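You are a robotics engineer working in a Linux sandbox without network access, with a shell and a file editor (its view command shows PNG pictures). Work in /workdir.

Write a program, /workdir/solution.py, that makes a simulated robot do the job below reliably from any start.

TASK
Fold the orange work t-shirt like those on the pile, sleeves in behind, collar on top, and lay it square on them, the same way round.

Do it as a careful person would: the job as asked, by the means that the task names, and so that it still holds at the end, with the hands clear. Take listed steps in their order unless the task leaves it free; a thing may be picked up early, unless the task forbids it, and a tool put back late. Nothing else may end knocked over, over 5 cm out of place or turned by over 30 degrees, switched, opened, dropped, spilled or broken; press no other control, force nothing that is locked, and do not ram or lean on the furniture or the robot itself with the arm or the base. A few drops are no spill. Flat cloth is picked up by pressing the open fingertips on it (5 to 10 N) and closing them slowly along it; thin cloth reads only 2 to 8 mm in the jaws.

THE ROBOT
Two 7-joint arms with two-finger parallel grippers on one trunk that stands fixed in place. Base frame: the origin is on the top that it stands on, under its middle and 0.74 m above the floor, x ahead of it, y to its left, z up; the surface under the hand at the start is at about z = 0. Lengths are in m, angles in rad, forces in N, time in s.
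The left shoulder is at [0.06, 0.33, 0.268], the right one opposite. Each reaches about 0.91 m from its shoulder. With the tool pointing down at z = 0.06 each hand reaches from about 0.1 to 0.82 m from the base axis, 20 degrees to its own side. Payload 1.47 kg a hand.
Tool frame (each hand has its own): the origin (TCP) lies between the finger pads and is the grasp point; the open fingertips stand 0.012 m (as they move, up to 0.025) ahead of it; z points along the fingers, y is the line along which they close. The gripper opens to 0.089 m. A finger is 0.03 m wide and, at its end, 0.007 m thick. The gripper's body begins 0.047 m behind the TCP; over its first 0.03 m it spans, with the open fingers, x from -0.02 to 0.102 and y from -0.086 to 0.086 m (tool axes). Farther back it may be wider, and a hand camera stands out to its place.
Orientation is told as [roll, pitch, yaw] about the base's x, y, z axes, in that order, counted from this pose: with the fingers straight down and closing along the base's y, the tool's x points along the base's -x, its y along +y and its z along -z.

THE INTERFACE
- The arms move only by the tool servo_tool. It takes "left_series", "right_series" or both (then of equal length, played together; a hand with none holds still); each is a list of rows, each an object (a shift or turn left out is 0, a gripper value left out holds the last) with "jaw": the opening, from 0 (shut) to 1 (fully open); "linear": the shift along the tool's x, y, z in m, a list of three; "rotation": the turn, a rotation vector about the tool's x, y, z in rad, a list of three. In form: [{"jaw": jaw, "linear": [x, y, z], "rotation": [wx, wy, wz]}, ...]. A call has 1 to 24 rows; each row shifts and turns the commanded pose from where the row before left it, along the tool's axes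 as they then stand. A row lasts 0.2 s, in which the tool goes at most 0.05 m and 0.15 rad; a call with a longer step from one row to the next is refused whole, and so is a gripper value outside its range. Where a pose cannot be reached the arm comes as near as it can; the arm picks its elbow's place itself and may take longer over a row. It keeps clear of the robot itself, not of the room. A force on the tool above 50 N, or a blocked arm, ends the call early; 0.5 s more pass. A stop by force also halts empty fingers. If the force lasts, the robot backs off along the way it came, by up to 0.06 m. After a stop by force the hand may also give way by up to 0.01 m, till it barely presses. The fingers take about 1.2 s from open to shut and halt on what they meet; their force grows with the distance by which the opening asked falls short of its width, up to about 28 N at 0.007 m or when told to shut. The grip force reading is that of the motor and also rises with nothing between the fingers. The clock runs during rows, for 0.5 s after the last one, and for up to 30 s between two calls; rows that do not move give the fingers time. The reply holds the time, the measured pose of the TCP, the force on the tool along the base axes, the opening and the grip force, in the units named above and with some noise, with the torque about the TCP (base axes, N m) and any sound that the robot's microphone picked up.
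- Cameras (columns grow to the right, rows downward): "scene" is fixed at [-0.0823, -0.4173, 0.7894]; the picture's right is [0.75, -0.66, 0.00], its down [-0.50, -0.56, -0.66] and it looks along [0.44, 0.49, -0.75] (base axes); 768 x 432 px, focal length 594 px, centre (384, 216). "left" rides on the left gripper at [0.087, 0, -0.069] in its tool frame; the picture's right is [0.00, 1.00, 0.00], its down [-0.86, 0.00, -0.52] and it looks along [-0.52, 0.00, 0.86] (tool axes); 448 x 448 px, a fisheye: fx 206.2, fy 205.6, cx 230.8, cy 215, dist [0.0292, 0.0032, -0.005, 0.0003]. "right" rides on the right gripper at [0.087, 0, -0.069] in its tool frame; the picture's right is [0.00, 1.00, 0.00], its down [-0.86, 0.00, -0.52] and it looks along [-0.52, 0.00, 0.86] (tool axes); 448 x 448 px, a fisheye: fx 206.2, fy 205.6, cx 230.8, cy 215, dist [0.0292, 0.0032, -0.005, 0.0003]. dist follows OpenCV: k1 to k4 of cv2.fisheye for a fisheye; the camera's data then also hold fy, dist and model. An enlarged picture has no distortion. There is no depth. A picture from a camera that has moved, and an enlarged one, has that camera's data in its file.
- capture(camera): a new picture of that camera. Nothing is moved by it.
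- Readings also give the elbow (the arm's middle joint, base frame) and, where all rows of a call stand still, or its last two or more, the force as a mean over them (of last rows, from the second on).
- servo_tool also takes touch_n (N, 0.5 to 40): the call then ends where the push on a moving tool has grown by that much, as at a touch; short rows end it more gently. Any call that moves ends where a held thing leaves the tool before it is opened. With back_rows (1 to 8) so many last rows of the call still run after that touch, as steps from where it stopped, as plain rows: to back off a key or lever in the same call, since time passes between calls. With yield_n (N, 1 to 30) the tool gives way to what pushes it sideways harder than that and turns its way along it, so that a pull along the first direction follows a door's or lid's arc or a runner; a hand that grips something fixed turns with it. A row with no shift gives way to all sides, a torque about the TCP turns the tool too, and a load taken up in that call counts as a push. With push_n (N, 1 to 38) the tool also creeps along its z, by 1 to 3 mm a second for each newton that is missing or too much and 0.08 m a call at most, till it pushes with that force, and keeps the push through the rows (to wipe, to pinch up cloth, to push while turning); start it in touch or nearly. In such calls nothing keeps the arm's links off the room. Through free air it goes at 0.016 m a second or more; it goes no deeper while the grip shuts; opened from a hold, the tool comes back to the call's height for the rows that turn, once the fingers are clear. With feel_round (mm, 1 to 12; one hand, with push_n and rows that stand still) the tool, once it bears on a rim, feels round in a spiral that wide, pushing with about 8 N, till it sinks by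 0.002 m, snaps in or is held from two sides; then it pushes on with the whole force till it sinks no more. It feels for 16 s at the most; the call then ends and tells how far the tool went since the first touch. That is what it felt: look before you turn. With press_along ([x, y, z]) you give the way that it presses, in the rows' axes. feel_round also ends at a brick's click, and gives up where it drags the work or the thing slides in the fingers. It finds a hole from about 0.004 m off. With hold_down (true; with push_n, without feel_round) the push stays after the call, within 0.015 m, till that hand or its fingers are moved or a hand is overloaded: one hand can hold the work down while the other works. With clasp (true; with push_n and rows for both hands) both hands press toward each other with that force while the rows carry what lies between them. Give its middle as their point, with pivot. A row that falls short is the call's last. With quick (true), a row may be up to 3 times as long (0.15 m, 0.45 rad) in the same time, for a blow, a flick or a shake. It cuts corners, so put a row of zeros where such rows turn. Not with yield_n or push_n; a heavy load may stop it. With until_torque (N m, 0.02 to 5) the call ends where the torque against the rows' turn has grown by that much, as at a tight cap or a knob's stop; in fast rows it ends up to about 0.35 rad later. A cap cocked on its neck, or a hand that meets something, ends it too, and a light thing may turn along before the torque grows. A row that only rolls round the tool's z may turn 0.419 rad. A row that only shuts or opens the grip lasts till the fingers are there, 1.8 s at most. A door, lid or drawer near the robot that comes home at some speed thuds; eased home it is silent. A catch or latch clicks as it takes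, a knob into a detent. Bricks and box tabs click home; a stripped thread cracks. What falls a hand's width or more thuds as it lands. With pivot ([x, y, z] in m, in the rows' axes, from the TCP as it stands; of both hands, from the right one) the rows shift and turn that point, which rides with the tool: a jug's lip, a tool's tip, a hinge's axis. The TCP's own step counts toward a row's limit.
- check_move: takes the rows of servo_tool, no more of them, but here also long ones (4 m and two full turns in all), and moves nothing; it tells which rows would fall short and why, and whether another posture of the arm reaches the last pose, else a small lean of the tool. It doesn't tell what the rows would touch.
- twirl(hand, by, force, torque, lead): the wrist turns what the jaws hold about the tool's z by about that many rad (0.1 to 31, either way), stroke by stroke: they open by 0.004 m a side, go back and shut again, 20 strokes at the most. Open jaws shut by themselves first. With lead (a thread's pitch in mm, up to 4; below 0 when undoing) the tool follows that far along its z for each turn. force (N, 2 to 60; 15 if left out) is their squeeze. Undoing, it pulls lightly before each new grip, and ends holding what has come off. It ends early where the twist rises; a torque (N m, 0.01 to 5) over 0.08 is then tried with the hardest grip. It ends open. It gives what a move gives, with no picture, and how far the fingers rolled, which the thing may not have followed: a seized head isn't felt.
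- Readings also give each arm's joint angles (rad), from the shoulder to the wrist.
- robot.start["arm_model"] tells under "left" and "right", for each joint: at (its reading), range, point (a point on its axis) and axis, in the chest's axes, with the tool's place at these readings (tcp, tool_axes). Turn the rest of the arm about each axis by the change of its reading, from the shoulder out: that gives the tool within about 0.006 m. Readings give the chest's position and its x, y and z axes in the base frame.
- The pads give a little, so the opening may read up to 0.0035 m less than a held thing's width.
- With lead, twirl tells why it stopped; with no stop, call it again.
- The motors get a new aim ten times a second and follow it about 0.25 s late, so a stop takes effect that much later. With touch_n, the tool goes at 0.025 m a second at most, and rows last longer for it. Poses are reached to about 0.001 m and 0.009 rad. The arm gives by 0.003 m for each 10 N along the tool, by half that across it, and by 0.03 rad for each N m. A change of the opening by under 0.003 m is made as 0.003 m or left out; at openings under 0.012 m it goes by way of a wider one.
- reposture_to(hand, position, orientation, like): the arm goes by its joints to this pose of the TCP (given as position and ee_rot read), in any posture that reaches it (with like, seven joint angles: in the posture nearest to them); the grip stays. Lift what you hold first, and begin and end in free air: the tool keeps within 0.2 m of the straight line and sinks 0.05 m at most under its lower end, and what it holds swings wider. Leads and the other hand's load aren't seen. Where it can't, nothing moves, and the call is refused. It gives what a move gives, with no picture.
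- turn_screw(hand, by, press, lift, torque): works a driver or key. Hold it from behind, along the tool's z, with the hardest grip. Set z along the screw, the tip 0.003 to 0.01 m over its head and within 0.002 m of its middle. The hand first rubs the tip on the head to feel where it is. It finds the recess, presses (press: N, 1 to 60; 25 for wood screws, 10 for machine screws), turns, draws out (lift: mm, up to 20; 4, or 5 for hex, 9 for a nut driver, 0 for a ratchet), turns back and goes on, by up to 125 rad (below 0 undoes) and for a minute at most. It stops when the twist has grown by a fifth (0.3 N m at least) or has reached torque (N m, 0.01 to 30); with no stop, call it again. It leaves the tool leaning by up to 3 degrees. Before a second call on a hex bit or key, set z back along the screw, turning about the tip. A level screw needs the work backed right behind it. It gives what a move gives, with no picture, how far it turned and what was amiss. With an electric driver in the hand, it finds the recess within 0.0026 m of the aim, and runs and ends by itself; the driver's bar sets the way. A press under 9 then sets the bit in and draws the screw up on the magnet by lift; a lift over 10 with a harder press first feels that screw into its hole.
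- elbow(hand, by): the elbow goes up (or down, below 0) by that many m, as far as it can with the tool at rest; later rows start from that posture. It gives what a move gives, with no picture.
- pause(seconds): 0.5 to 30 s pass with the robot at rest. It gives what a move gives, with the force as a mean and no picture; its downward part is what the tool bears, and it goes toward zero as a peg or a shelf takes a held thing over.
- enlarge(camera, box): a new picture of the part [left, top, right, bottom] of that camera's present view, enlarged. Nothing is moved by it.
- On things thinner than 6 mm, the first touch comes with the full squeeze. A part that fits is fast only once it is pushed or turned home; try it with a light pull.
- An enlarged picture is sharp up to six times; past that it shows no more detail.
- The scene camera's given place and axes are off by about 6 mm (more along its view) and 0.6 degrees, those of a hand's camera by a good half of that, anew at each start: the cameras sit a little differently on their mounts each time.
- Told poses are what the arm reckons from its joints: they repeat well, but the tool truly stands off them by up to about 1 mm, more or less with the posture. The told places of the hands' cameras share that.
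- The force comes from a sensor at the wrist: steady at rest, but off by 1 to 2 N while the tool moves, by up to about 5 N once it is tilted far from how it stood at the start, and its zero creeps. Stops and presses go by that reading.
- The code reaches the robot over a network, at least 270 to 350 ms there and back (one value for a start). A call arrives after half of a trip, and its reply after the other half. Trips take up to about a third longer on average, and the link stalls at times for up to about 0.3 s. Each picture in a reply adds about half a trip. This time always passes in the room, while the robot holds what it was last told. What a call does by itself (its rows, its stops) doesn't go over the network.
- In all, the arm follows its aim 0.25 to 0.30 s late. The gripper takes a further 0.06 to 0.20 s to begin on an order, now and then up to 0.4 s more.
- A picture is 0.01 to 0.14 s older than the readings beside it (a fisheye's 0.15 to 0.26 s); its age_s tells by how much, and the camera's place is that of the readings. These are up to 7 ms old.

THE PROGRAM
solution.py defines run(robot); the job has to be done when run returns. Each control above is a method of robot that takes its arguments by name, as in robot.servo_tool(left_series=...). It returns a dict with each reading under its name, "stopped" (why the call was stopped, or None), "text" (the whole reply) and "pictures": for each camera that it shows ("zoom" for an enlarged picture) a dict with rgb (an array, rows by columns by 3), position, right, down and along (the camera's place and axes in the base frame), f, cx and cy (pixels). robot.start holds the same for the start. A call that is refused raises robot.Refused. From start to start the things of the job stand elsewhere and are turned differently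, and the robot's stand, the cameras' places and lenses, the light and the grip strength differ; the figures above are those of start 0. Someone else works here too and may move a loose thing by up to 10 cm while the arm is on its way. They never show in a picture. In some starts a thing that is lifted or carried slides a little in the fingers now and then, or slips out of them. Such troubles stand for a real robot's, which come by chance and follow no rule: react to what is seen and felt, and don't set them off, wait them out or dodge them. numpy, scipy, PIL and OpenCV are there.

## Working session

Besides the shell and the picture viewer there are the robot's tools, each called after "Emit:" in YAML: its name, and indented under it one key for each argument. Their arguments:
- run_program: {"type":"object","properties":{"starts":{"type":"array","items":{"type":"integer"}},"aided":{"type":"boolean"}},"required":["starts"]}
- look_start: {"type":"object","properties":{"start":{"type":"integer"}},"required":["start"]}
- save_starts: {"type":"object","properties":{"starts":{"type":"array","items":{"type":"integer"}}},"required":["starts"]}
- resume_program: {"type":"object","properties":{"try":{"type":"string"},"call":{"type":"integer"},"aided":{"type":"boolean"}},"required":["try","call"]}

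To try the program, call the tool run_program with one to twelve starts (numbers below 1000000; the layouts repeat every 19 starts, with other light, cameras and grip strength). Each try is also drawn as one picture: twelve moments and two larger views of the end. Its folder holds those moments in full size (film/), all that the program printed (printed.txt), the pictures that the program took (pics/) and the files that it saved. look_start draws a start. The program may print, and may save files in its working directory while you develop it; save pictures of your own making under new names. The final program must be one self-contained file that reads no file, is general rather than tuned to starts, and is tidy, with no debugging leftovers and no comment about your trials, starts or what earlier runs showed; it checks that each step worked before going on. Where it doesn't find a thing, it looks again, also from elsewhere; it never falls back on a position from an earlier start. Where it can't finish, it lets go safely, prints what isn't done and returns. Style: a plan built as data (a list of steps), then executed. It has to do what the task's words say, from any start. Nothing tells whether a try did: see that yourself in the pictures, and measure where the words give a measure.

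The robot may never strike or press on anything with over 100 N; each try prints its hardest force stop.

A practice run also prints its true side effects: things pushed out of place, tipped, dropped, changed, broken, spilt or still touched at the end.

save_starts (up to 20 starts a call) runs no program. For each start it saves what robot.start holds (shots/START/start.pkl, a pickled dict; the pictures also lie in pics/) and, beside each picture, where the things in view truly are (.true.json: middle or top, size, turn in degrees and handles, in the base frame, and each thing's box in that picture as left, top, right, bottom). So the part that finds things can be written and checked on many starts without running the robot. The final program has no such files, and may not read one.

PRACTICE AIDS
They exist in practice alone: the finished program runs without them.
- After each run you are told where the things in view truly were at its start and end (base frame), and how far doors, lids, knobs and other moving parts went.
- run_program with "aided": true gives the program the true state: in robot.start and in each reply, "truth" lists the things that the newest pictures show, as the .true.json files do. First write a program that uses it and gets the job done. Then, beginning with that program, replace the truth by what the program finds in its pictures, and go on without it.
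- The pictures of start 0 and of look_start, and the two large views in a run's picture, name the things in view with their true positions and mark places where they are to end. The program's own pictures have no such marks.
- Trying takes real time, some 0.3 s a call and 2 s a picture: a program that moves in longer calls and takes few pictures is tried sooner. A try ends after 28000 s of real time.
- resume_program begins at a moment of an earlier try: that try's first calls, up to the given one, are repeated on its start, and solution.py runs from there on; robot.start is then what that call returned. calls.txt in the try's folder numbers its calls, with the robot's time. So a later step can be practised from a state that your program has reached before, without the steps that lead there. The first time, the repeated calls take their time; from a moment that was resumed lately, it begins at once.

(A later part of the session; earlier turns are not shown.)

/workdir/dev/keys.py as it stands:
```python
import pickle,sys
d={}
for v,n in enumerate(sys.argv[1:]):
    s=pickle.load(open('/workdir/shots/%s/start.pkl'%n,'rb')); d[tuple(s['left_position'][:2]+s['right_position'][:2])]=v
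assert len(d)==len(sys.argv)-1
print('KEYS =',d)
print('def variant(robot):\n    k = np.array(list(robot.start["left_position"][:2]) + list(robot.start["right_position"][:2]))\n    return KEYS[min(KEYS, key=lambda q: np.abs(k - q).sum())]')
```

```bash
cd /workdir && ls && ls dev && cat dev/build.sh && cat dev/c1_base.py
```

```text
dev
pics
runs
shots
solution.py
start0
tmp
build.sh
c1_base.py
c2_job.py
dbg.py
e1.py
e2.py
e3.py
e4.py
e5.py
e6.py
e7.py
e7a.py
e8.py
heap.py
keys.py
kin.py
last.py
lib0.py
lib1.py
lib2.py
lib3.py
lib4.py
mock.py
mont.py
nth.py
pp.py
stack.py
tops.py
tpl.py
v15.py
vis.py
#!/bin/bash
# build.sh variants.py starts...
cd /workdir; v=$1; shift
(cat dev/c1_base.py dev/c2_job.py dev/dbg.py; python3 dev/keys.py "$@" | head -1; cat dev/$v) > solution.py
"""Fold the orange work t-shirt and lay it square on the pile.

The shirt is spread out face up, folded in half with the hem behind, and then
lowered onto the pile so that both of its sides fold in behind it. That last fold
takes two hands and the left one cannot reach the pile, so the pile is slid over
for it and slid back afterwards.

On a shirt, u runs toward the collar and v to the left of that. Metres and radians.
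"""
from dataclasses import dataclass, replace

import cv2
import numpy as np
from scipy import ndimage
from scipy.spatial.transform import Rotation

PI = np.pi
QUARTER = PI / 2


class Trouble(Exception):
    """A step did not work."""


# ---------------------------------------------------------------- plane geometry

def heading(angle):
    return np.array([np.cos(angle), np.sin(angle)])


def angle_of(vector):
    return float(np.arctan2(vector[1], vector[0]))


def left_of(vector):
    return np.array([-vector[1], vector[0]])


def cross(a, b):
    return a[..., 0] * b[..., 1] - a[..., 1] * b[..., 0]


def distance(a, b):
    return np.linalg.norm(np.subtract(a, b), axis=-1)


def at(xy, z):
    return np.array([xy[0], xy[1], z], float)


def wrap(angle, near, period=2 * PI):
    """The equivalent angle that lies closest to near."""
    return near + (angle - near + period / 2) % period - period / 2


class Frame:
    """A place and a direction on the table, with the outline of what lies there."""

    def __init__(self, origin, angle, outline=None):
        self.origin, self.angle, self.outline = np.array(origin, float), angle, outline
        self.u = heading(angle)
        self.v = left_of(self.u)

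    def world(self, u, v):
        return self.origin + u * self.u + v * self.v

    def local(self, points):
        return (np.asarray(points) - self.origin) @ np.stack([self.u, self.v], 1)

    def span(self, axis, offset):
        """Where a line along u (axis 0) or v (axis 1) enters and leaves the outline."""
        points = self.local(self.outline)
        hits = points[np.abs(points[:, 1 - axis] - offset) < 0.004, axis]
        if not len(hits):
            raise Trouble("the shirt's outline is not as it should be")
        return hits.min(), hits.max()


# ---------------------------------------------------------------- seeing

CELL = 0.002
GRID = np.stack(np.meshgrid(np.arange(0.76, -0.14, -CELL), np.arange(0.8, -1.1, -CELL), indexing="ij"), -1)


def colours(picture, points, height):
    """What a hand camera's picture shows at these table places; black where it doesn't."""
    rays = np.dstack([points, np.full(points.shape[:2], height)]) - picture["position"]
    x, y, z = (rays @ np.asarray(picture[axis]) for axis in ("right", "down", "along"))
    radius = np.hypot(x, y) + 1e-12
    theta = np.arctan2(radius, z)
    bent = theta * (1 + sum(k * theta ** (2 * n + 2) for n, k in enumerate(picture["dist"])))
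    column = np.where(theta < 1.1, picture["cx"] + picture["f"] * bent * x / radius, -10)
    row = picture["cy"] + picture["fy"] * bent * y / radius
    return cv2.remap(picture["rgb"], column.astype("f4"), row.astype("f4"), cv2.INTER_CUBIC)


def orange(picture, height, points=GRID):
    """Which of these table places show orange cloth."""
    def warmth(rgb):
        return (rgb[..., 0] - rgb[..., 2]) / (rgb.sum(2) + 15)

    whole = picture["rgb"].astype("f4")
    plain = (whole.sum(2) > 200) & (warmth(whole) < 0.2)
    cast = np.median(warmth(whole)[plain]) if plain.any() else 0.0
    rgb = cv2.GaussianBlur(colours(picture, points, height).astype("f4"), (0, 0), 0.8)
    return (warmth(rgb) > cast + 0.17) & (rgb[..., 0] > 1.25 * rgb[..., 1])


def morph(mask, operation, size):
    kernel = cv2.getStructuringElement(cv2.MORPH_ELLIPSE, (size, size))
    return cv2.morphologyEx(mask.astype("u1"), operation, kernel) > 0


def regions(mask, least_area):
    labels, count = ndimage.label(mask)
    areas = np.bincount(labels.ravel()) * CELL ** 2
    return [labels == n for n in range(1, count + 1) if areas[n] > least_area]


def patches(mask):
    return regions(ndimage.binary_fill_holes(morph(mask, cv2.MORPH_OPEN, 3)), 0.02)


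def outline_of(patch):
    """The patch's edge, anticlockwise, as points one cell apart."""
    contours, _ = cv2.findContours(patch.astype("u1"), cv2.RETR_EXTERNAL, cv2.CHAIN_APPROX_NONE)
    columns, rows = max(contours, key=len)[:, 0].T
    points = ndimage.gaussian_filter1d(GRID[rows, columns], 1.0, axis=0, mode="wrap")
    if cross(points, np.roll(points, -1, 0)).sum() < 0:
        points = points[::-1]
    points = np.vstack([points, points[:1]])
    run = np.r_[0, np.cumsum(distance(points[1:], points[:-1]))]
    return np.stack([np.interp(np.arange(0, run[-1], CELL), run, points[:, k]) for k in (0, 1)], 1)


def edge_at(outline, index, further=0.0):
    """The point that far along the outline from index, and the way into the cloth there."""
    stretch = outline[(index + round(further / CELL) + np.arange(-8, 9)) % len(outline)]
    return stretch.mean(0), left_of(heading(angle_of(stretch[-1] - stretch[0])))


def find_edge(picture, length):
    """A shirt's edge of this length between two square corners: (outline, index of its end)."""
    reach = round(0.04 / CELL)
    for patch in patches(orange(picture, 0.003)):
        outline = outline_of(patch)
        before, after = outline - np.roll(outline, reach, 0), np.roll(outline, -reach, 0) - outline
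        turn = np.arctan2(cross(before, after), (before * after).sum(1))
        sharpest = turn == ndimage.maximum_filter1d(turn, 2 * reach + 1, mode="wrap")
        corners = np.flatnonzero(sharpest & (turn > 1.1))
        for start, end in zip(corners, np.roll(corners, -1)):
            fits = abs((end - start) % len(outline) * CELL - length) < 0.02 + 0.05 * length
            if fits and abs(turn[end] - QUARTER) < 0.3 and not any(patch[s].any() for s, _ in stripes(patch & orange(picture, 0.003))):
                return outline, end
    return None


def stripes(mask):
    """The shirts' pale chest stripes, each as (region, frame across it)."""
    gaps = morph(morph(mask, cv2.MORPH_CLOSE, 27) & ~mask, cv2.MORPH_OPEN, 7)
    found = []
    for region in regions(gaps, 0.003):
        points = GRID[region]
        spread, axes = np.linalg.eigh(np.cov(points.T))
        width, length = np.sqrt(12 * spread)
        if 0.16 < length < 0.27 and 0.022 < width < 0.06:
            found.append((region, Frame(points.mean(0), angle_of(axes[:, 0]))))
    return found


def find_front(picture, height, near, within=0.2):
    """The shirt front whose stripe is nearest to a place, as a frame on that stripe."""
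    mask = orange(picture, height)
    for region, stripe in sorted(stripes(mask), key=lambda s: distance(s[1].origin, near)):
        if distance(stripe.origin, near) > within:
            break
        for patch in patches(mask | morph(region, cv2.MORPH_DILATE, 5)):
            if patch[region].any():
                outline = outline_of(patch)
                ways = [Frame(stripe.origin, wrap(stripe.angle + turn, 0), outline) for turn in (0, PI)]
                return min(ways, key=lambda front: abs(front.span(0, 0)[1] - COLLAR))
    return None


def share_of_cloth(picture, frame, us, vs, height=0.003):
    """How much of a rectangle in this frame shows orange cloth."""
    u, v = np.meshgrid(np.arange(*us, CELL / 2), np.arange(*vs, CELL / 2))
    return orange(picture, height, frame.world(u[..., None], v[..., None])).mean()


# ---------------------------------------------------------------- moving

HANDS = ("left", "right")
SHOULDERS = {"left": np.array([0.06, 0.33, 0.268]), "right": np.array([0.06, -0.33, 0.268])}
TOOL_DOWN = np.diag([-1.0, 1.0, -1.0])
WIDE = 0.0887
PLUMB = (0.0, 0.0)


@dataclass
class Pose:
    """Yaw counts on past a full turn, as the wrist does. The fingers are swung toward lean."""
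    point: tuple
    yaw: float
    opening: float = None
    lean: tuple = None

    def rotation(self):
        swing = Rotation.from_rotvec([self.lean[1], -self.lean[0], 0.0])
        return (swing * Rotation.from_euler("z", self.yaw)).as_matrix() @ TOOL_DOWN

    def moved(self, shift, **changes):
        return replace(self, point=np.add(self.point, shift), **changes)


def needed_lean(hand, point):
    """The least lean with which the arm is neither stretched nor folded up at this point."""
    x, y, z = np.subtract(point, SHOULDERS[hand])
    radius = np.hypot(x, y)
    lean = np.arange(-0.6, 1.6, 0.01)
    wrist_out = radius - 0.27 * np.sin(lean) - 0.076 * np.cos(lean)
    wrist_up = z + 0.27 * np.cos(lean) - 0.076 * np.sin(lean)
    strain = np.maximum(np.hypot(wrist_out, wrist_up) - 0.615, 0) + np.maximum(0.16 - wrist_out, 0) * (wrist_up < 0.35)
    return lean[np.argmin(strain + 0.006 * np.abs(lean))] * np.array([x, y]) / radius


def touch_height(pose):
    """How high the tool stands when its lowest fingertip meets the table."""
    link = (pose.opening / 2 - 0.009) / 0.055
    finger = 0.025 - 0.055 * (1 - np.sqrt(1 - link ** 2))
    return float(np.abs(pose.rotation()[2]) @ (0.012, pose.opening / 2, finger))


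class Arms:
    """Moves the hands through poses in the base frame."""

    def __init__(self, robot):
        self.robot, self.reading = robot, robot.start
        self.pose = {hand: self.measured(hand) for hand in HANDS}
        self.holding = set()

    def measured(self, hand):
        point = np.array(self.reading[hand + "_position"])
        tool = Rotation.from_euler("xyz", self.reading[hand + "_ee_rot"])
        fingers = tool.apply([0, 0, -1])
        lean = np.arccos(np.clip(-fingers[2], -1, 1)) * heading(angle_of(fingers))
        yaw = angle_of((Rotation.from_rotvec([-lean[1], lean[0], 0]) * tool).apply([1, 0, 0]))
        wrist = self.reading[hand + "_joint angles"][6] * (1 if hand == "left" else -1)
        return Pose(point, wrap(yaw, angle_of(point - SHOULDERS[hand]) + PI + wrist), None, lean)

    def look(self, hand):
        return self.robot.capture(camera=hand)["pictures"][hand]

    def push(self, hand):
        return self.reading[hand + "_force"][2]

    def grips_cloth(self, hand):
        return 0.001 < self.reading[hand + "_width"] < 0.02

    def move(self, ways, step=0.045, **options):
        """Both hands pass their n-th poses together; a hand with fewer stays at its last."""
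        here = {hand: self.pose[hand] for hand in ways}
        rows = {hand: [] for hand in ways}
        for n in range(max(map(len, ways.values()))):
            there = {hand: way[min(n, len(way) - 1)] for hand, way in ways.items()}
            there = {hand: pose if pose.lean is not None else replace(pose, lean=needed_lean(hand, pose.point))
                     for hand, pose in there.items()}
            count = max(self.rows_needed(here[hand], there[hand], step) for hand in ways)
            for hand in ways:
                rows[hand] += [self.between(here[hand], there[hand], k / count) for k in range(1, count + 1)]
            here = there
        total = len(next(iter(rows.values())))
        for part in np.array_split(np.arange(total), -(-total // 24)):
            self.play({hand: [rows[hand][k] for k in part] for hand in ways}, options)
        for hand in ways:
            if distance(self.reading[hand + "_position"], here[hand].point) > 0.02:
                raise Trouble(f"the {hand} hand did not get there")

    @staticmethod
    def between(a, b, share):
        def mix(first, second):
            return np.add(first, share * np.subtract(second, first))
        return Pose(mix(a.point, b.point), mix(a.yaw, b.yaw), b.opening, mix(a.lean, b.lean))

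    @classmethod
    def rows_needed(cls, a, b, step):
        turns = Rotation.from_matrix([cls.between(a, b, k / 8).rotation() for k in range(9)])
        fastest = 8 * (turns[:-1].inv() * turns[1:]).magnitude().max()
        return max(1, int(np.ceil(max(distance(a.point, b.point) / step, fastest / 0.145) - 1e-6)))

    def play(self, poses, options):
        series = {}
        for hand, way in poses.items():
            series[hand + "_series"] = rows = []
            for a, b in zip([self.pose[hand]] + way, way):
                axes = a.rotation().T
                rows.append({"linear": (axes @ np.subtract(b.point, a.point)).tolist(),
                             "rotation": Rotation.from_matrix(axes @ b.rotation()).as_rotvec().tolist()})
                if b.opening is not None:
                    rows[-1]["jaw"] = min(b.opening / WIDE, 1.0)
        self.reading = self.robot.servo_tool(**series, **options)
        for hand, way in poses.items():
            fell_short = self.reading["stopped"] or f"{hand} hand out of reach" in self.reading["text"]
            self.pose[hand] = self.measured(hand) if fell_short else way[-1]
        if self.reading["stopped"]:
            raise Trouble(self.reading["stopped"])
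        for hand in self.holding:
            if not self.grips_cloth(hand):
                raise Trouble(f"the {hand} hand lost the shirt")

    def let_go(self, hands, then=None):
        """Open, lift clear of the cloth, and go on through the poses in then."""
        self.holding -= set(hands)
        ways = {hand: [self.pose[hand].moved((0, 0, rise), opening=0.04) for rise in (0, 0.03, 0.1)] for hand in hands}
        self.move({hand: way + (then or {}).get(hand, []) for hand, way in ways.items()})
```

```bash
cd /workdir && cat dev/c2_job.py && cat dev/dbg.py && cat dev/v15.py
```

```text
# ---------------------------------------------------------------- the shirt and the pile

COLLAR = 0.245              # from the stripe to the top of the collar
SHIRT_LENGTH = 0.651        # both halves of the folded shirt together
HEM_WIDTH, CUFF_WIDTH = 0.49, 0.15
PILE_HALF = (0.186, 0.143)
PILE_TOP = 0.039
PILE_STRIPE = -0.08         # from the pile's middle to its stripe
FOLD_Y = 0.28               # where the shirt is folded in half
DOCK = Frame((0.392, -0.16), 0.08)      # where both hands reach the pile
FARTHEST = 0.645            # no part of a hand goes farther toward the wall

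T = dict(vl=0.168, vr=0.125, exc=0.06, hemx=0.425, theta=90, tilt=0.1, out=0.178, inn=0.122, sweep=0.5, drag=0, shear=0.005, vend=0.0)


@dataclass
class Grip:
    """A pinch at inset from a point on the cloth's edge.

    With dip, the fingers' side toward that edge stands lower. While they shut, they travel by sweep.
    """
    edge: np.ndarray
    inward: np.ndarray
    yaw: float
    inset: float = 0.016
    gap: float = 0.04
    dip: tuple = PLUMB
    sweep: tuple = (0.0, 0.0)
    seen: bool = True

    def spot(self):
        return self.edge + self.inset * self.inward

    def pose(self, hand, height):
        across = heading(self.yaw)
        lean = (needed_lean(hand, at(self.spot(), 0.02)) @ across) * across + self.dip
        return Pose(at(self.spot() - 0.024 * np.array(self.dip), height), self.yaw, self.gap, lean)


class Job:
    """What the steps share."""

    def __init__(self, robot):
        self.arms = Arms(robot)
        self.shirt = None
        self.home = self.pile = None
        self.stripe_on_pile = Frame((PILE_STRIPE, 0), 0.0)
        self.stack_top = PILE_TOP - 0.003

    def search(self, hand, views, find, what):
        """Look from one view after another until find sees it."""
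        for view in views:
            if view is not None:
                self.arms.move({hand: [view]})
            found = find(self.arms.look(hand))
            if found is not None:
                return found
        raise Trouble(f"{what} was not found")

    def see_shirt(self, near, height):
        views = [None] + [Pose((x, near[1] + dy, z), PI, WIDE) for x, dy, z in ((0.46, 0, 0.48), (0.42, -0.1, 0.48), (0.42, 0.1, 0.48))]
        self.shirt = self.search("left", views, lambda picture: find_front(picture, height, near), "the shirt's front")
        return self.shirt

    def see_stripe(self, near):
        """The front on top of the pile, seen from above a place near the pile's middle."""
        views = [Pose((min(near[0] + 0.08, 0.45) + dx, near[1] + dy, z), PI, WIDE)
                 for dx, dy, z in ((0, 0, 0.44), (-0.04, 0.1, 0.48), (-0.04, -0.1, 0.44))]
        return self.search("right", views, lambda picture: find_front(picture, self.stack_top, near, 0.28), "the pile")

    def see_pile(self, near):
        front, stripe = self.see_stripe(near), self.stripe_on_pile
        turned = Frame(front.origin, front.angle - stripe.angle)
        self.pile = Frame(turned.world(*-stripe.origin), turned.angle, front.outline)
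        return self.pile

    def pinch(self, grips, by_way_of=None):
        """Hover, check the edges from close by, press, shut along the cloth and lift."""
        arms, hands = self.arms, list(grips)
        arms.move({hand: (by_way_of or {}).get(hand, []) + [grips[hand].pose(hand, z) for z in (0.14, 0.09)] for hand in hands})
        for hand, grip in grips.items():
            if grip.seen:
                across_edge = Frame(grip.edge, angle_of(grip.inward))
                share = share_of_cloth(arms.look(hand), across_edge, (-0.025, 0.025), (-0.008, 0.008))
                if not 0.1 < share < 0.9:
                    raise Trouble("the shirt's edge is no longer where it was")
                grip.edge = grip.edge + (0.5 - share) * 0.05 * grip.inward
        free = {hand: arms.push(hand) for hand in hands}
        down = {hand: grips[hand].pose(hand, touch_height(grips[hand].pose(hand, 0))) for hand in hands}
        arms.move({hand: [down[hand].moved((0, 0, z)) for z in (0.035, 0.018, 0.009, 0.004, 0)] for hand in hands})
        ways = {}
        for hand, grip in grips.items():
            ease = np.clip(0.0003 * (arms.push(hand) - free[hand] - 9), -0.001, 0.005)
            start = down[hand].moved((0, 0, ease))
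            ways[hand] = [start.moved(at(share * np.array(grip.sweep), 0), opening=grip.gap * (1 - share)) for share in (0, 0.25, 0.5, 1, 1)]
            ways[hand] += [ways[hand][-1].moved((0, 0, z)) for z in (0.002, 0.012, 0.03)]
        arms.move(ways)
        for hand in hands:
            if not arms.grips_cloth(hand):
                raise Trouble(f"the {hand} hand caught no cloth")
        arms.holding |= set(hands)

    def carrier(self, stretch=0.0):
        """A function that gives both hands' poses for a place of their middle and a turn from now."""
        held = dict(self.arms.pose)
        middle = np.mean([held[hand].point[:2] for hand in HANDS], 0)

        def poses(*stations):
            ways = {}
            for hand, pose in held.items():
                arm = pose.point[:2] - middle
                length = np.linalg.norm(arm) + stretch
                ways[hand] = [Pose(at(np.add(xy, length * heading(angle_of(arm) + turn)), z), pose.yaw + turn) for xy, z, turn in stations]
            return ways
        return middle, poses

    def shove(self, side, goal):
        """Steer the pile to goal with the open fingers against its side; side is the push's direction on it."""
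        pile, arms = self.pile, self.arms
        way, turn = goal.origin - pile.origin, goal.angle - pile.angle
        length = np.linalg.norm(way)
        share = np.linspace(0, 1, int(np.ceil(length / 0.02)) + 1)
        swerve = np.clip(wrap(angle_of(way) - side - pile.angle - turn / 2, 0), -0.5 * length, 0.5 * length)
        yaws = pile.angle + side + turn * share + 6 * share * (1 - share) * swerve
        ahead = heading(yaws).T
        track = np.vstack([(0, 0), np.cumsum((ahead[1:] + ahead[:-1]) / 2 * length * share[1], 0)])
        track = pile.origin + track + share[:, None] * (way - track[-1])
        behind = PILE_HALF[round(side / QUARTER) % 2] + 0.016
        aside = np.clip(-0.016 * turn / length, -0.035, 0.035)

        def pose(n, clear=0.0, z=0.022):
            return Pose(at(track[n] - (behind + clear) * ahead[n] + aside * left_of(ahead[n]), z), yaws[n], WIDE, PLUMB)

        approach = Pose(at(np.clip(pose(0).point[:2], (0.3, -1), (0.45, 1)), 0.27), (arms.pose["right"].yaw + 2 * yaws[0]) / 3, WIDE)
        arms.move({"right": [approach, pose(0, 0.018, 0.14), pose(0, 0.018, 0.07)]})
        arms.move({"right": [pose(0, 0.018)]}, touch_n=8)
        arms.move({"right": [pose(0, 0.006)] + [pose(n) for n in range(len(track))] + [pose(-1), pose(-1, 0.012), pose(-1, 0.025)]})
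        leave = Pose(at(np.clip(pose(-1).point[:2], (0.3, -1), (0.45, 1)), 0.27), (2 * yaws[-1] + PI) / 3, WIDE)
        arms.move({"right": [pose(-1, 0.025, 0.14), leave]})
        self.see_pile(goal.origin)


# ---------------------------------------------------------------- the steps

def spread_out(job):
    """Take the shirt by one shoulder and by the hem below it, let it hang, and draw it out flat."""
    arms = job.arms
    views = [Pose((0.40, 0.0, 0.42), 3.0, WIDE), Pose((0.44, -0.1, 0.46), PI), Pose((0.42, 0.12, 0.46), 2.6)]
    arms.move({"left": views[:1], "right": [Pose((0.38, -0.52, 0.36), PI, WIDE)]})
    outline, cuff = job.search("left", [None] + views[1:], lambda picture: find_edge(picture, CUFF_WIDTH), "the sleeve")
    edge, inward = edge_at(outline, cuff, 0.18)
    yaw = wrap(angle_of(inward), PI + 0.3 - QUARTER, PI) + QUARTER
    views = [Pose((0.30, 0.17, 0.36), 2.6), Pose((0.30, 0.08, 0.42), 2.6), Pose((0.34, 0.2, 0.44), 2.3)]
    arms.move({"left": views[:1]})
    job.pinch({"right": Grip(edge, inward, yaw, inset=0.018)})
    arms.move({"right": [Pose((0.50, -0.19, 0.16), yaw - 0.4), Pose((0.55, -0.16, 0.34), 2.3)]}, step=0.04)

    outline, corner = job.search("left", [None] + views[1:], lambda picture: find_edge(picture, HEM_WIDTH), "the hem")
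    flap = next((d for d in np.arange(0.10, 0.2, 0.01) if edge_at(outline, corner, -d)[0][1] > -0.17), 0.2)
    edge, inward = edge_at(outline, corner, -flap)
    job.pinch({"left": Grip(edge, inward, wrap(angle_of(inward) + QUARTER, 2.7, PI))})

    hem_y, shoulder_y = 0.42, -0.166
    height, higher = 0.68 - flap, flap - 0.036
    lift = [(0.36, height + 0.01)]
    lay = [(0.50, height - 0.07), (0.605, height - 0.16)]

    def ways(stations):
        return {"left": [Pose((x, hem_y, z), QUARTER) for x, z in stations],
                "right": [Pose((x, shoulder_y, z + higher), QUARTER) for x, z in stations]}

    arms.move({"left": [Pose((0.30, 0.17, 0.22), 2.0), Pose((0.34, hem_y - 0.07, 0.42), QUARTER)] + ways(lift)["left"],
               "right": [Pose((0.45, -0.18, 0.38), 1.9), Pose((0.36, shoulder_y, 0.5), QUARTER)] + ways(lift)["right"]})
    arms.move({"left": ways(lay)["left"] + [Pose((0.185 + higher, hem_y, 0.032), QUARTER)],
               "right": ways(lay)["right"] + [Pose((0.175, shoulder_y, 0.032), QUARTER)]}, step=0.035)
    arms.let_go(HANDS, {"left": [Pose((0.45, 0.25, 0.30), 2.3), Pose((0.44, 0.04, 0.44), PI)],
                        "right": [Pose((0.22, -0.24, 0.16), QUARTER)]})
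    job.see_shirt((0.38, 0.02), 0.005)


def fold_in_half(job):
    """Hang the shirt from its shoulders, lay the hem half face down, and bring the collar half over it."""
    arms, shirt = job.arms, job.shirt
    points = shirt.local(shirt.outline)
    grips = {}
    for hand, side, v in (("left", 1, T["vl"]), ("right", -1, T["vr"])):
        near_neck = (np.abs(side * points[:, 1] - 0.075) < 0.04) & (points[:, 0] < COLLAR + 0.05)
        collar_tip = np.argmax(np.where(near_neck, points[:, 0], -1))
        edge, _ = edge_at(shirt.outline, collar_tip, side * 1.09 * (v - 0.07))
        grips[hand] = Grip(edge, -shirt.u, wrap(shirt.angle + PI, QUARTER), inset=0.017 + 0.44 * (T["vl"] - v))
    job.pinch(grips)

    line = arms.pose["left"].point - arms.pose["right"].point
    turn = QUARTER - angle_of(line)
    middle, poses = job.carrier(max(0.0, (T["vl"] + T["vr"] - 0.012 - np.linalg.norm(line[:2])) / 2))
    y, hanging = FOLD_Y + (T["vl"] - T["vr"]) / 2, 0.635
    arms.move(poses((middle + (0.02, 0.12), 0.25, 0.1), ((0.43, 0.12), 0.48, 0.45 * turn),
                    ((0.50, y - 0.05), hanging + 0.03, 0.83 * turn), ((0.58, y), hanging + 0.03, turn)), step=0.04)
    ways = poses(((0.56, y), hanging, turn), ((T["hemx"], y), hanging - 0.04, turn), ((0.19, y), 0.345, turn),
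                 ((0.30, y), 0.24, turn), ((0.43, y), 0.11, turn), ((0.51, y), 0.035, turn))
    for n, share in ((3, 1.0), (4, 0.7)):
        ways["right"][n] = ways["right"][n].moved((0, share * T["exc"], 0))
    arms.move(ways, step=0.035)
    arms.let_go(HANDS, {"left": [Pose((0.44, FOLD_Y, 0.44), PI)], "right": [Pose((0.42, -0.15, 0.3), PI)]})
    job.see_shirt((0.32, FOLD_Y), 0.01)


def fetch_pile(job):
    """Slide the pile out from beside the right arm's foot, and then along to the dock."""
    job.see_pile(job.see_pile((0.26, -0.62) if job.pile is None else job.pile.origin).origin)
    job.home = job.home or job.pile
    for _ in range(4):
        pile = job.pile
        if DOCK.origin[1] - pile.origin[1] < 0.03:
            return
        if pile.origin[0] < 0.335:
            angle = np.clip(0, pile.angle - 0.2, pile.angle + 0.2)
            way = heading((pile.angle + angle) / 2)
            job.shove(0, Frame(pile.origin + (0.365 - pile.origin[0]) / way[0] * way, angle))
        else:
            job.shove(QUARTER, DOCK)
    raise Trouble("the pile does not slide as it should")


def fold_onto_pile(job):
    """Hang the shirt from its right fold line, and lower it onto the pile so that both sides turn under."""
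    arms, pile = job.arms, job.pile
    shirt = job.see_shirt(job.shirt.origin, 0.01)
    spine = shirt.span(0, -PILE_HALF[1])[0]
    hem = 2 * spine + SHIRT_LENGTH - COLLAR
    if T["theta"] == 90:
        outer, inner = shirt.world(hem - 0.022, -T["out"]), shirt.world(hem - 0.022, -T["inn"])
    else:
        inner = shirt.world(hem - 0.022, -T["inn"]); way = heading(shirt.angle - np.radians(T["theta"]))
        outer = inner + T["out"] * way
    gap = distance(outer, inner); inward = (inner - outer) / gap
    yaw = wrap(angle_of(inward) + QUARTER, PI if T["theta"] > 50 else 1.2, PI)
    grips = {"left": Grip(outer, inward, yaw, gap / 2, gap, T["tilt"] * inward, T["sweep"] * gap / 2 * inward, False),
             "right": Grip(shirt.world(spine, -PILE_HALF[1]), shirt.u, shirt.angle + PI, inset=0.022)}
    job.pinch(grips, {"left": [Pose((0.46, FOLD_Y - 0.05, 0.3), (PI + yaw) / 2)], "right": [Pose((0.3, 0.0, 0.26), PI)]})

    turn = pile.angle - shirt.angle
    middle, poses = job.carrier(0.002)
    arms.move(poses((middle + (0, 0.03), 0.12, 0)), step=0.03)
    T["peek"](job)
    u, v = shirt.local(middle) - ((COLLAR + spine) / 2, 0)

    def over(across, height, ahead=T["shear"]):
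        return pile.world(u + ahead, across), PILE_TOP + height, turn

    if T["drag"]:
        start, lay = -0.16, [over(-0.14, 0.46), over(-0.07, 0.38), over(0.02, 0.33), over(0.215, 0.325)]
    else:
        start, lay = -0.09, [over(-0.06, 0.50), over(0.05, 0.43), over(0.19, 0.32)]
    arms.move(poses((middle + (0, 0.06), 0.25, 0), (middle + (0, 0.02), 0.52, 0), over(start, 0.53)), step=0.04)
    T["peek"](job, "scene")
    arms.move(poses(*lay, over(v + 0.012 + T["vend"], 0.037, 0)), step=0.033)
    arms.let_go(HANDS, {"left": [Pose((0.48, 0.05, 0.3), PI), Pose((0.42, 0.3, 0.36), PI)], "right": [Pose((0.3, -0.3, 0.27), PI)]})
    job.stack_top = PILE_TOP + 0.014
    front = job.see_stripe(pile.origin)
    job.stripe_on_pile = Frame(pile.local(front.origin), front.angle - pile.angle)
    job.pile = Frame(pile.origin, pile.angle, front.outline)


def return_pile(job):
    """Slide the pile back past the right arm's foot, and then to the place where it stood."""
    home = job.home
    for _ in range(6):
        pile = job.pile
        ahead, aside = pile.local(home.origin)
        if aside < -0.1:
            out = max(0.0, (0.29 - home.origin[0]) / home.u[0])
            job.shove(3 * QUARTER, Frame(home.world(out, 0), min(home.angle, 0.12)))
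        elif ahead < -0.012 and pile.origin[0] + PILE_HALF[0] + 0.15 < FARTHEST:
            job.shove(PI, home)
        elif aside > 0.015:
            job.shove(QUARTER, home)
        elif ahead > 0.015:
            job.shove(0, home)
        elif np.hypot(ahead, aside) < 0.035:
            return
        else:
            job.shove(3 * QUARTER, home)
    raise Trouble("the pile does not slide as it should")


PLAN = [
    ("spread the shirt out", spread_out),
    ("fold it in half", fold_in_half),
    ("slide the pile over", fetch_pile),
    ("fold the sides in, onto the pile", fold_onto_pile),
    ("slide the pile back", return_pile),
]


def run(robot):
    job = Job(robot)
    for name, step in PLAN:
        try:
            step(job)
        except Trouble as trouble:
            print(f"Not done: {name} ({trouble})")
            return


# ================= practice wrapper (not part of the final program)
import time, inspect
LOG = open("log.txt", "w")
def log(*a): print(*a, file=LOG); LOG.flush()
def r3(a): return np.round(np.asarray(a, float), 3).tolist()
class Spy:
    def __init__(s, robot): s.robot, s.start, s.Refused, s.t = robot, robot.start, robot.Refused, time.time(); s.n = {}
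    def where(s):
        fs = [f for f in inspect.stack()[2:] if f.function not in ("play", "move", "look", "run", "_run", "<lambda>", "search")]
        return "/".join("%s:%d" % (f.function, f.lineno) for f in fs[:2] if "solution" in f.filename or True)
    def servo_tool(s, **k):
        r = s.robot.servo_tool(**k)
        log("==", s.where(), "t=%.1f real %.0f" % (r["time"], time.time() - s.t), ("STOPPED " + r["stopped"]) if r["stopped"] else "")
        for h in HANDS:
            if h + "_series" in k: log("   ", h[0], r[h + "_position"], "F", r[h + "_force"], "M", r[h + "_wrist_torque"], "w", r[h + "_width"], r[h + "_grip_force"], "q", np.round(r[h + "_joint angles"], 2).tolist())
        for l in r["text"].split("\n"):
            if "short" in l or "sound" in l: log("NOTE", l)
        return r
    def capture(s, camera):
        r = s.robot.capture(camera=camera); s.n[camera] = s.n.get(camera, -1) + 1
        T_ = r.get("truth", [])
        log("PIC", camera, s.n[camera], s.where(), "|", [(t["centre"], t["yaw"] + 90) for t in T_ if "folded" in t["name"]], "|", [(t["own_corners"], t["neck"], t["top_z"]) for t in T_ if "own_corners" in t])
        return r
    def __getattr__(s, n): return getattr(s.robot, n)
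def _wrap(name):
    f = getattr(Job, name)
    def g(self, *a, **k):
        r = f(self, *a, **k); L = r.local(r.outline)
        log("SEEN", name, r3(r.origin), "%.1f deg" % np.degrees(r.angle), "box", r3(L.min(0)), r3(L.max(0))); return r
    setattr(Job, name, g)
_wrap("see_shirt"); _wrap("see_pile")
_pinch = Job.pinch
def _p(self, grips, *a, **k):
    e = {h: g.edge.copy() for h, g in grips.items()}
    try: return _pinch(self, grips, *a, **k)
    finally: log("PINCH", {h: (r3(g.spot()), "fix %.3f" % ((g.edge - e[h]) @ g.inward), self.shirt and r3(self.shirt.local(g.spot()))) for h, g in grips.items()})
Job.pinch = _p
def _peek(job, *cams):
    for c in cams or ("left", "right"): job.arms.robot.capture(camera=c)
T["peek"] = _peek
_run = run
def run(robot):
    k = np.array(list(robot.start["left_position"][:2]) + list(robot.start["right_position"][:2]))
    v = KEYS[min(KEYS, key=lambda q: np.abs(k - q).sum())]
    T.update(VARIANTS[v % len(VARIANTS)]); print("variant", v, VARIANTS[v % len(VARIANTS)])
    _run(Spy(robot))
VARIANTS = [
 dict(vr=0.125, exc=0.06, tilt=0.1),
 dict(vr=0.125, exc=0.0, tilt=0.1),
 dict(vr=0.14, exc=0.06, tilt=0.1),
 dict(vr=0.11, exc=0.06, tilt=0.18),
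 dict(vr=0.125, exc=0.10, tilt=0.18),
 dict(vr=0.14, exc=0.10, tilt=0.18, out=0.188),
 dict(vr=0.125, exc=0.06, tilt=0.18, drag=1),
 dict(vr=0.11, exc=0.0, tilt=0.1, drag=1),
 dict(vr=0.16, exc=0.0, tilt=0.08, theta=0, inn=0.135, out=0.078, sweep=1.0),
 dict(vr=0.16, exc=0.06, tilt=0.14, theta=24, inn=0.13, out=0.075, sweep=1.0),
 dict(vr=0.14, exc=0.06, tilt=0.14, theta=45, inn=0.13, out=0.07, sweep=1.0, drag=1),
 dict(vr=0.125, exc=0.06, tilt=0.14, theta=65, inn=0.125, out=0.06, sweep=0.7),
]
```

```bash
cd /workdir && cat dev/e8.py && cat dev/mock.py
```

```text
def run(robot):
    A = Arms(robot); var = variant(robot); say("variant", var)
    #      shoulder v, k half (over the pinch's u), drag, pinch u, shear
    vs, k1, drag, u1, shear = [(0.185, 0.135, 1, 0.165, 0.025), (0.15, 0.135, 1, 0.165, 0.025), (0.17, 0.135, 1, 0.165, 0.025), (0.185, 0.125, 1, 0.18, 0.025),
                               (0.15, 0.125, 1, 0.18, 0.025), (0.17, 0.125, 1, 0.18, 0.035), (0.185, 0.135, 0, 0.15, 0.035), (0.15, 0.135, 0, 0.15, 0.035),
                               (0.17, 0.145, 1, 0.15, 0.015), (0.185, 0.125, 2, 0.165, 0.015), (0.15, 0.125, 2, 0.165, 0.015), (0.17, 0.135, 2, 0.165, 0.035)][var]
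    say(vs, k1, drag, u1, shear); db = 0.10
    survey(A)
    PL = shirt_outline(A.look("left"))
    s = corner_on(PL, A.truth["own_corners"][2])
    pile = pile_pose(A, (0.25, -0.63)); c0, a0 = pile.world(0.078, 0), ang(pile.u)
    g, t = edge_spot(PL, s["i"], 0.18, 0.018)
    ys = near_yaw(ang(t) + H, PI + 0.3)
    go2(A, right=[(at(g, 0.12), ys, 0.04), (at(g, 0.045), ys)], left=[((0.3, 0.17, 0.36), 2.6)])
    A.nip({"right": g})
    go2(A, step=0.04, right=[((0.5, -0.19, 0.16), ys - 0.4), ((0.55, -0.16, 0.34), 2.3)]); A.show("pulled")
    P = shirt_outline(A.look("left"))
    b = corner_on(P, A.truth["own_corners"][1])
    while edge_spot(P, b["i"], -db, 0.016)[0][1] < -0.17: db += 0.01
    g, t = edge_spot(P, b["i"], -db, 0.016); yaw = near_yaw(ang(t) + H, 2.7); print(b, g, yaw, db)
    go2(A, left=[(at(g + [0.02, 0.02], 0.2), yaw, 0.04), (at(g, 0.09), yaw)]); A.show("over B")
    P = shirt_outline(A.look("left")); b = corner_on(P, b["p"])
    g2, t = edge_spot(P, b["i"], -db, 0.016); print(g, g2)
    A.nip({"left": g2 if np.linalg.norm(g2 - g) < 0.025 else g})
    yl = 0.42; yr = yl - 0.586; up = db - 0.036; zl = 0.68 - db
    go2(A, left=[((0.3, 0.17, 0.22), 2.0), ((0.34, yl - 0.07, 0.42), H), ((0.36, yl, zl + 0.01), H)],
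        right=[((0.45, -0.18, 0.38), 1.9), ((0.36, yr, 0.5), H), ((0.36, yr, zl + 0.01 + up), H)])
    go2(A, step=0.035, left=[((0.50, yl, zl - 0.07), H), ((0.61, yl, zl - 0.16), H), ((0.185 + up, yl, 0.03), H)],
        right=[((0.50, yr, zl - 0.07 + up), H), ((0.60, yr, zl - 0.16 + up), H), ((0.175, yr, 0.03), H)]); A.show("laid")
    let_go(A, HANDS, {"left": [((0.45, 0.25, 0.3), 2.3), ((0.44, 0.04, 0.44), PI)], "right": [((0.2, -0.24, 0.15), H)]})
    F = Front(A.look("left"), 0.005, (0.38, 0.02), (0, -1)); print("LAID", F); A.show("looked")
    def spot(v):
        i = np.argmin(np.linalg.norm(F.P - F.tips[int(v < 0)], axis=1))
        return edge_spot(F.P, i, np.sign(v) * ((abs(v) - 0.075) / 0.92 + 0.005), 0.016)[0]
    yaw = near_yaw(ang(F.u), H); gl, gr = spot(vs), spot(-vs)
    A.go(left=[W("left", at(gl, 0.12), yaw), (at(gl, 0.05), upright("left", at(gl, 0.02), yaw))], right=[W("right", at(gr, 0.12), yaw), (at(gr, 0.05), upright("right", at(gr, 0.02), yaw))])
    grab(A, {"left": gl, "right": gr})
    print("spots", F.local(gl), F.local(gr))
    m, w, a = (gl + gr) / 2, max(np.linalg.norm(gl - gr) / 2, vs - 0.008), ang(gl - gr)
    y0 = {"left": yaw - a, "right": yaw - a}
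    up = 0.255 - 0.44 * (vs - 0.075) - 0.016; Lh = up + 0.435; k = up + k1
    yc = 0.29; xe = 0.31 + up; xr = xe - (k - 0.02); p = lambda x: (x, yc)
    pair(A, w, y0, [(m + (0.02, 0.12), a + 0.1, 0.25), ((0.43, 0.12), 0.7, 0.48), ((0.5, 0.24), 1.3, Lh + 0.03), (p(0.60), H, Lh + 0.03)], step=0.04); A.show("hang"); A.look("scene")
    way = [[(p(xr + 0.38), H, Lh + 0.03)], [(p(0.58), H, Lh), (p(0.47), H, Lh - 0.04)], [(p(0.59), H, Lh - 0.02), (p(0.44), H, Lh - 0.035)]][drag]
    pair(A, w, y0, way + [(p(xr), H, k)], step=0.035); A.show("reversal"); A.look("left"); A.look("right")
    pair(A, w, y0, [(p(xe), H, 0.035)], step=0.035); A.show("halved")
    let_go(A, HANDS, {"left": [((0.44, yc, 0.44), PI)], "right": [((0.42, -0.15, 0.3), PI)]})
    F = Front(A.look("left"), 0.01, (0.33, yc), (1, 0)); print("HALF", F); A.show("half")
    print("hem", F.local(np.array(A.truth["own_corners"])[:, :2]).round(3).tolist())
    # the pile comes over
    a1 = np.clip(0.0, a0 - 0.2, a0 + 0.2); mid = c0 + (0.36 - c0[0]) / np.cos((a0 + a1) / 2) * vec((a0 + a1) / 2)
    shove(A, c0, a0, 0, mid, a1, before=[((0.3, -0.55, 0.25), 1.5)], after=[((0.3, mid[1], 0.26), 1.5), (above(mid, 0.38), 2.6)])
    pile = pile_pose(A, mid); c, a = pile.world(0.078, 0), ang(pile.u)
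    c1 = np.array([0.385, -0.16])
    shove(A, c, a, H, c1, 0.08, after=[(above(c1), PI)])
    pile = pile_pose(A, c1); c1, a1 = pile.world(0.078, 0), ang(pile.u); A.show("pile here")
    # side fold
    v = -0.143; us = F.ends(v)[0]; u1 = min(u1, 2 * us + 0.375)
    gl, gr = F.world(u1, v), F.world(us + 0.022, v); yaw = near_yaw(ang(F.u), PI); print("side spots", us, u1)
    A.go(left=[W("left", at(gl, 0.2), yaw, 0.04), (at(gl, 0.05), upright("left", at(gl, 0.02), yaw))], right=[W("right", at(gr + (0.02, -0.06), 0.2), yaw, 0.04), (at(gr, 0.05), upright("right", at(gr, 0.02), yaw))])
    grab(A, {"left": gl, "right": gr}, floor=0.001)
    m, w, a = (gl + gr) / 2, np.linalg.norm(gl - gr) / 2 + 0.002, ang(gl - gr)
    y0 = {"left": yaw - a, "right": yaw - a}
    um = (u1 + us + 0.022) / 2 - (0.255 + us) / 2 + 0.005
    q = lambda v, du=shear: c1 + (um + du) * pile.u + v * perp(pile.u); z0 = 0.039; k2 = 0.305
    pair(A, w, y0, [(m + (0, 0.06), a, 0.25), (m + (0, 0.02), a, 0.54), (q(-0.11), a1, 0.58)], step=0.04); A.show("hang2"); A.look("scene")
    pair(A, w, y0, [(q(-0.09), a1, z0 + 0.50), (q(0.03), a1, z0 + 0.43), (q(0.173), a1, z0 + k2)], step=0.035); A.look("left")
    pair(A, w, y0, [(q(-0.122, 0), a1, z0 + 0.035)], step=0.03); A.show("tucked")
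    let_go(A, HANDS, {"left": [((0.48, 0.05, 0.3), PI), ((0.42, 0.3, 0.36), PI)], "right": [((0.3, -0.33, 0.25), PI), (above(c1, 0.46), PI)]})
    try:
        G = pile_pose(A, c1, 0.052); A.show("stack")
        L = pile.local(G.P) - (0.078, 0); print("BOX", L.min(0).round(3), L.max(0).round(3), "stripe", pile.local(G.c).round(3))
        rel = G.local(c1), a1 - ang(G.u)
        t = max(0.305 - c0[0], 0) / np.cos(a0); mid = c0 + t * vec(a0); am = min(a0, 0.09)
        shove(A, c1, a1, 3 * H, mid, am, after=[(above(mid), PI)])
        G = pile_pose(A, mid, 0.052); c, a = G.world(*rel[0]), ang(G.u) + rel[1]
        if (c - c0) @ vec(a) > 0.015:
            shove(A, c, a, PI, c0, a0, after=[(above(c0), PI)])
            G = pile_pose(A, c0, 0.052)
        print("HOME", G.world(*rel[0]) - c0, ang(G.u) + rel[1] - a0); A.show("end"); A.look("scene")
    except ValueError as e: say("ERR", e)
import sys,os,pickle,importlib.util,numpy as np
sys.path.insert(0,'/workdir/dev'); os.chdir('/workdir/tmp')
import kin, vis
from scipy.spatial.transform import Rotation as Rot
class Mock:
    def __init__(s,n,pics,truths=None):
        s.start=pickle.load(open('/workdir/shots/%d/start.pkl'%n,'rb')); s.r=dict(s.start); s.pics=list(pics); s.truths=truths or []; s.t=0
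        s.P={h:(np.array(s.r[h+'_position']),Rot.from_euler('xyz',s.r[h+'_ee_rot']).as_matrix()@kin.DOWN) for h in ('left','right')}; s.calls=0; s.trace=[]
    def reply(s):
        r=dict(s.r); r['time']=s.t; r['text']=''; r['stopped']=None
        for h,(p,R) in s.P.items(): r[h+'_position']=p.round(4).tolist(); r[h+'_ee_rot']=Rot.from_matrix(R@kin.DOWN).as_euler('xyz').tolist()
        return r
    def servo_tool(s,left_series=None,right_series=None,**kw):
        n=0
        if left_series and right_series: assert len(left_series)==len(right_series)
        for i in range(len(left_series or right_series)):
          for h,rows in (('left',left_series),('right',right_series)):
            if not rows: continue
            assert 1<=len(rows)<=24; n=len(rows); w=rows[i]
            p,R=s.P[h]; l=np.array(w.get('linear',(0,0,0))); v=np.array(w.get('rotation',(0,0,0)))
            assert np.linalg.norm(l)<=0.05 and (np.linalg.norm(v)<=0.15 or (np.hypot(v[0],v[1])<1e-6 and np.linalg.norm(l)<1e-6 and abs(v[2])<0.419)),(l,v)
            s.P[h]=(p+R@l,R@Rot.from_rotvec(v).as_matrix())
            if 'jaw' in w: s.r[h+'_width']=max(w['jaw']*0.0887,0.0035); s.r[h+'_grip_force']=28 if w['jaw']==0 else 0
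          s.trace.append(dict(s.P))
        s.t+=0.2*n+0.85; s.calls+=1; return s.reply()
    def capture(s,camera):
        r=s.reply(); s.t+=0.5
        if camera=='scene' or not s.pics: r['pictures']={camera:s.start['pictures'][camera]}; return r
        f,t=s.pics.pop(0); r['pictures']={camera:vis.load('/workdir/runs/'+f+'.png')}
        if t: r['truth']=[dict(own_corners=t,neck=0,lies_open=0,top_z=0)]
        return r
    def enlarge(s,**k): return s.reply()
    def pause(s,**k): return s.reply()
def solution():
    sp=importlib.util.spec_from_file_location('sol','/workdir/solution.py'); m=importlib.util.module_from_spec(sp); sp.loader.exec_module(m); return m
```

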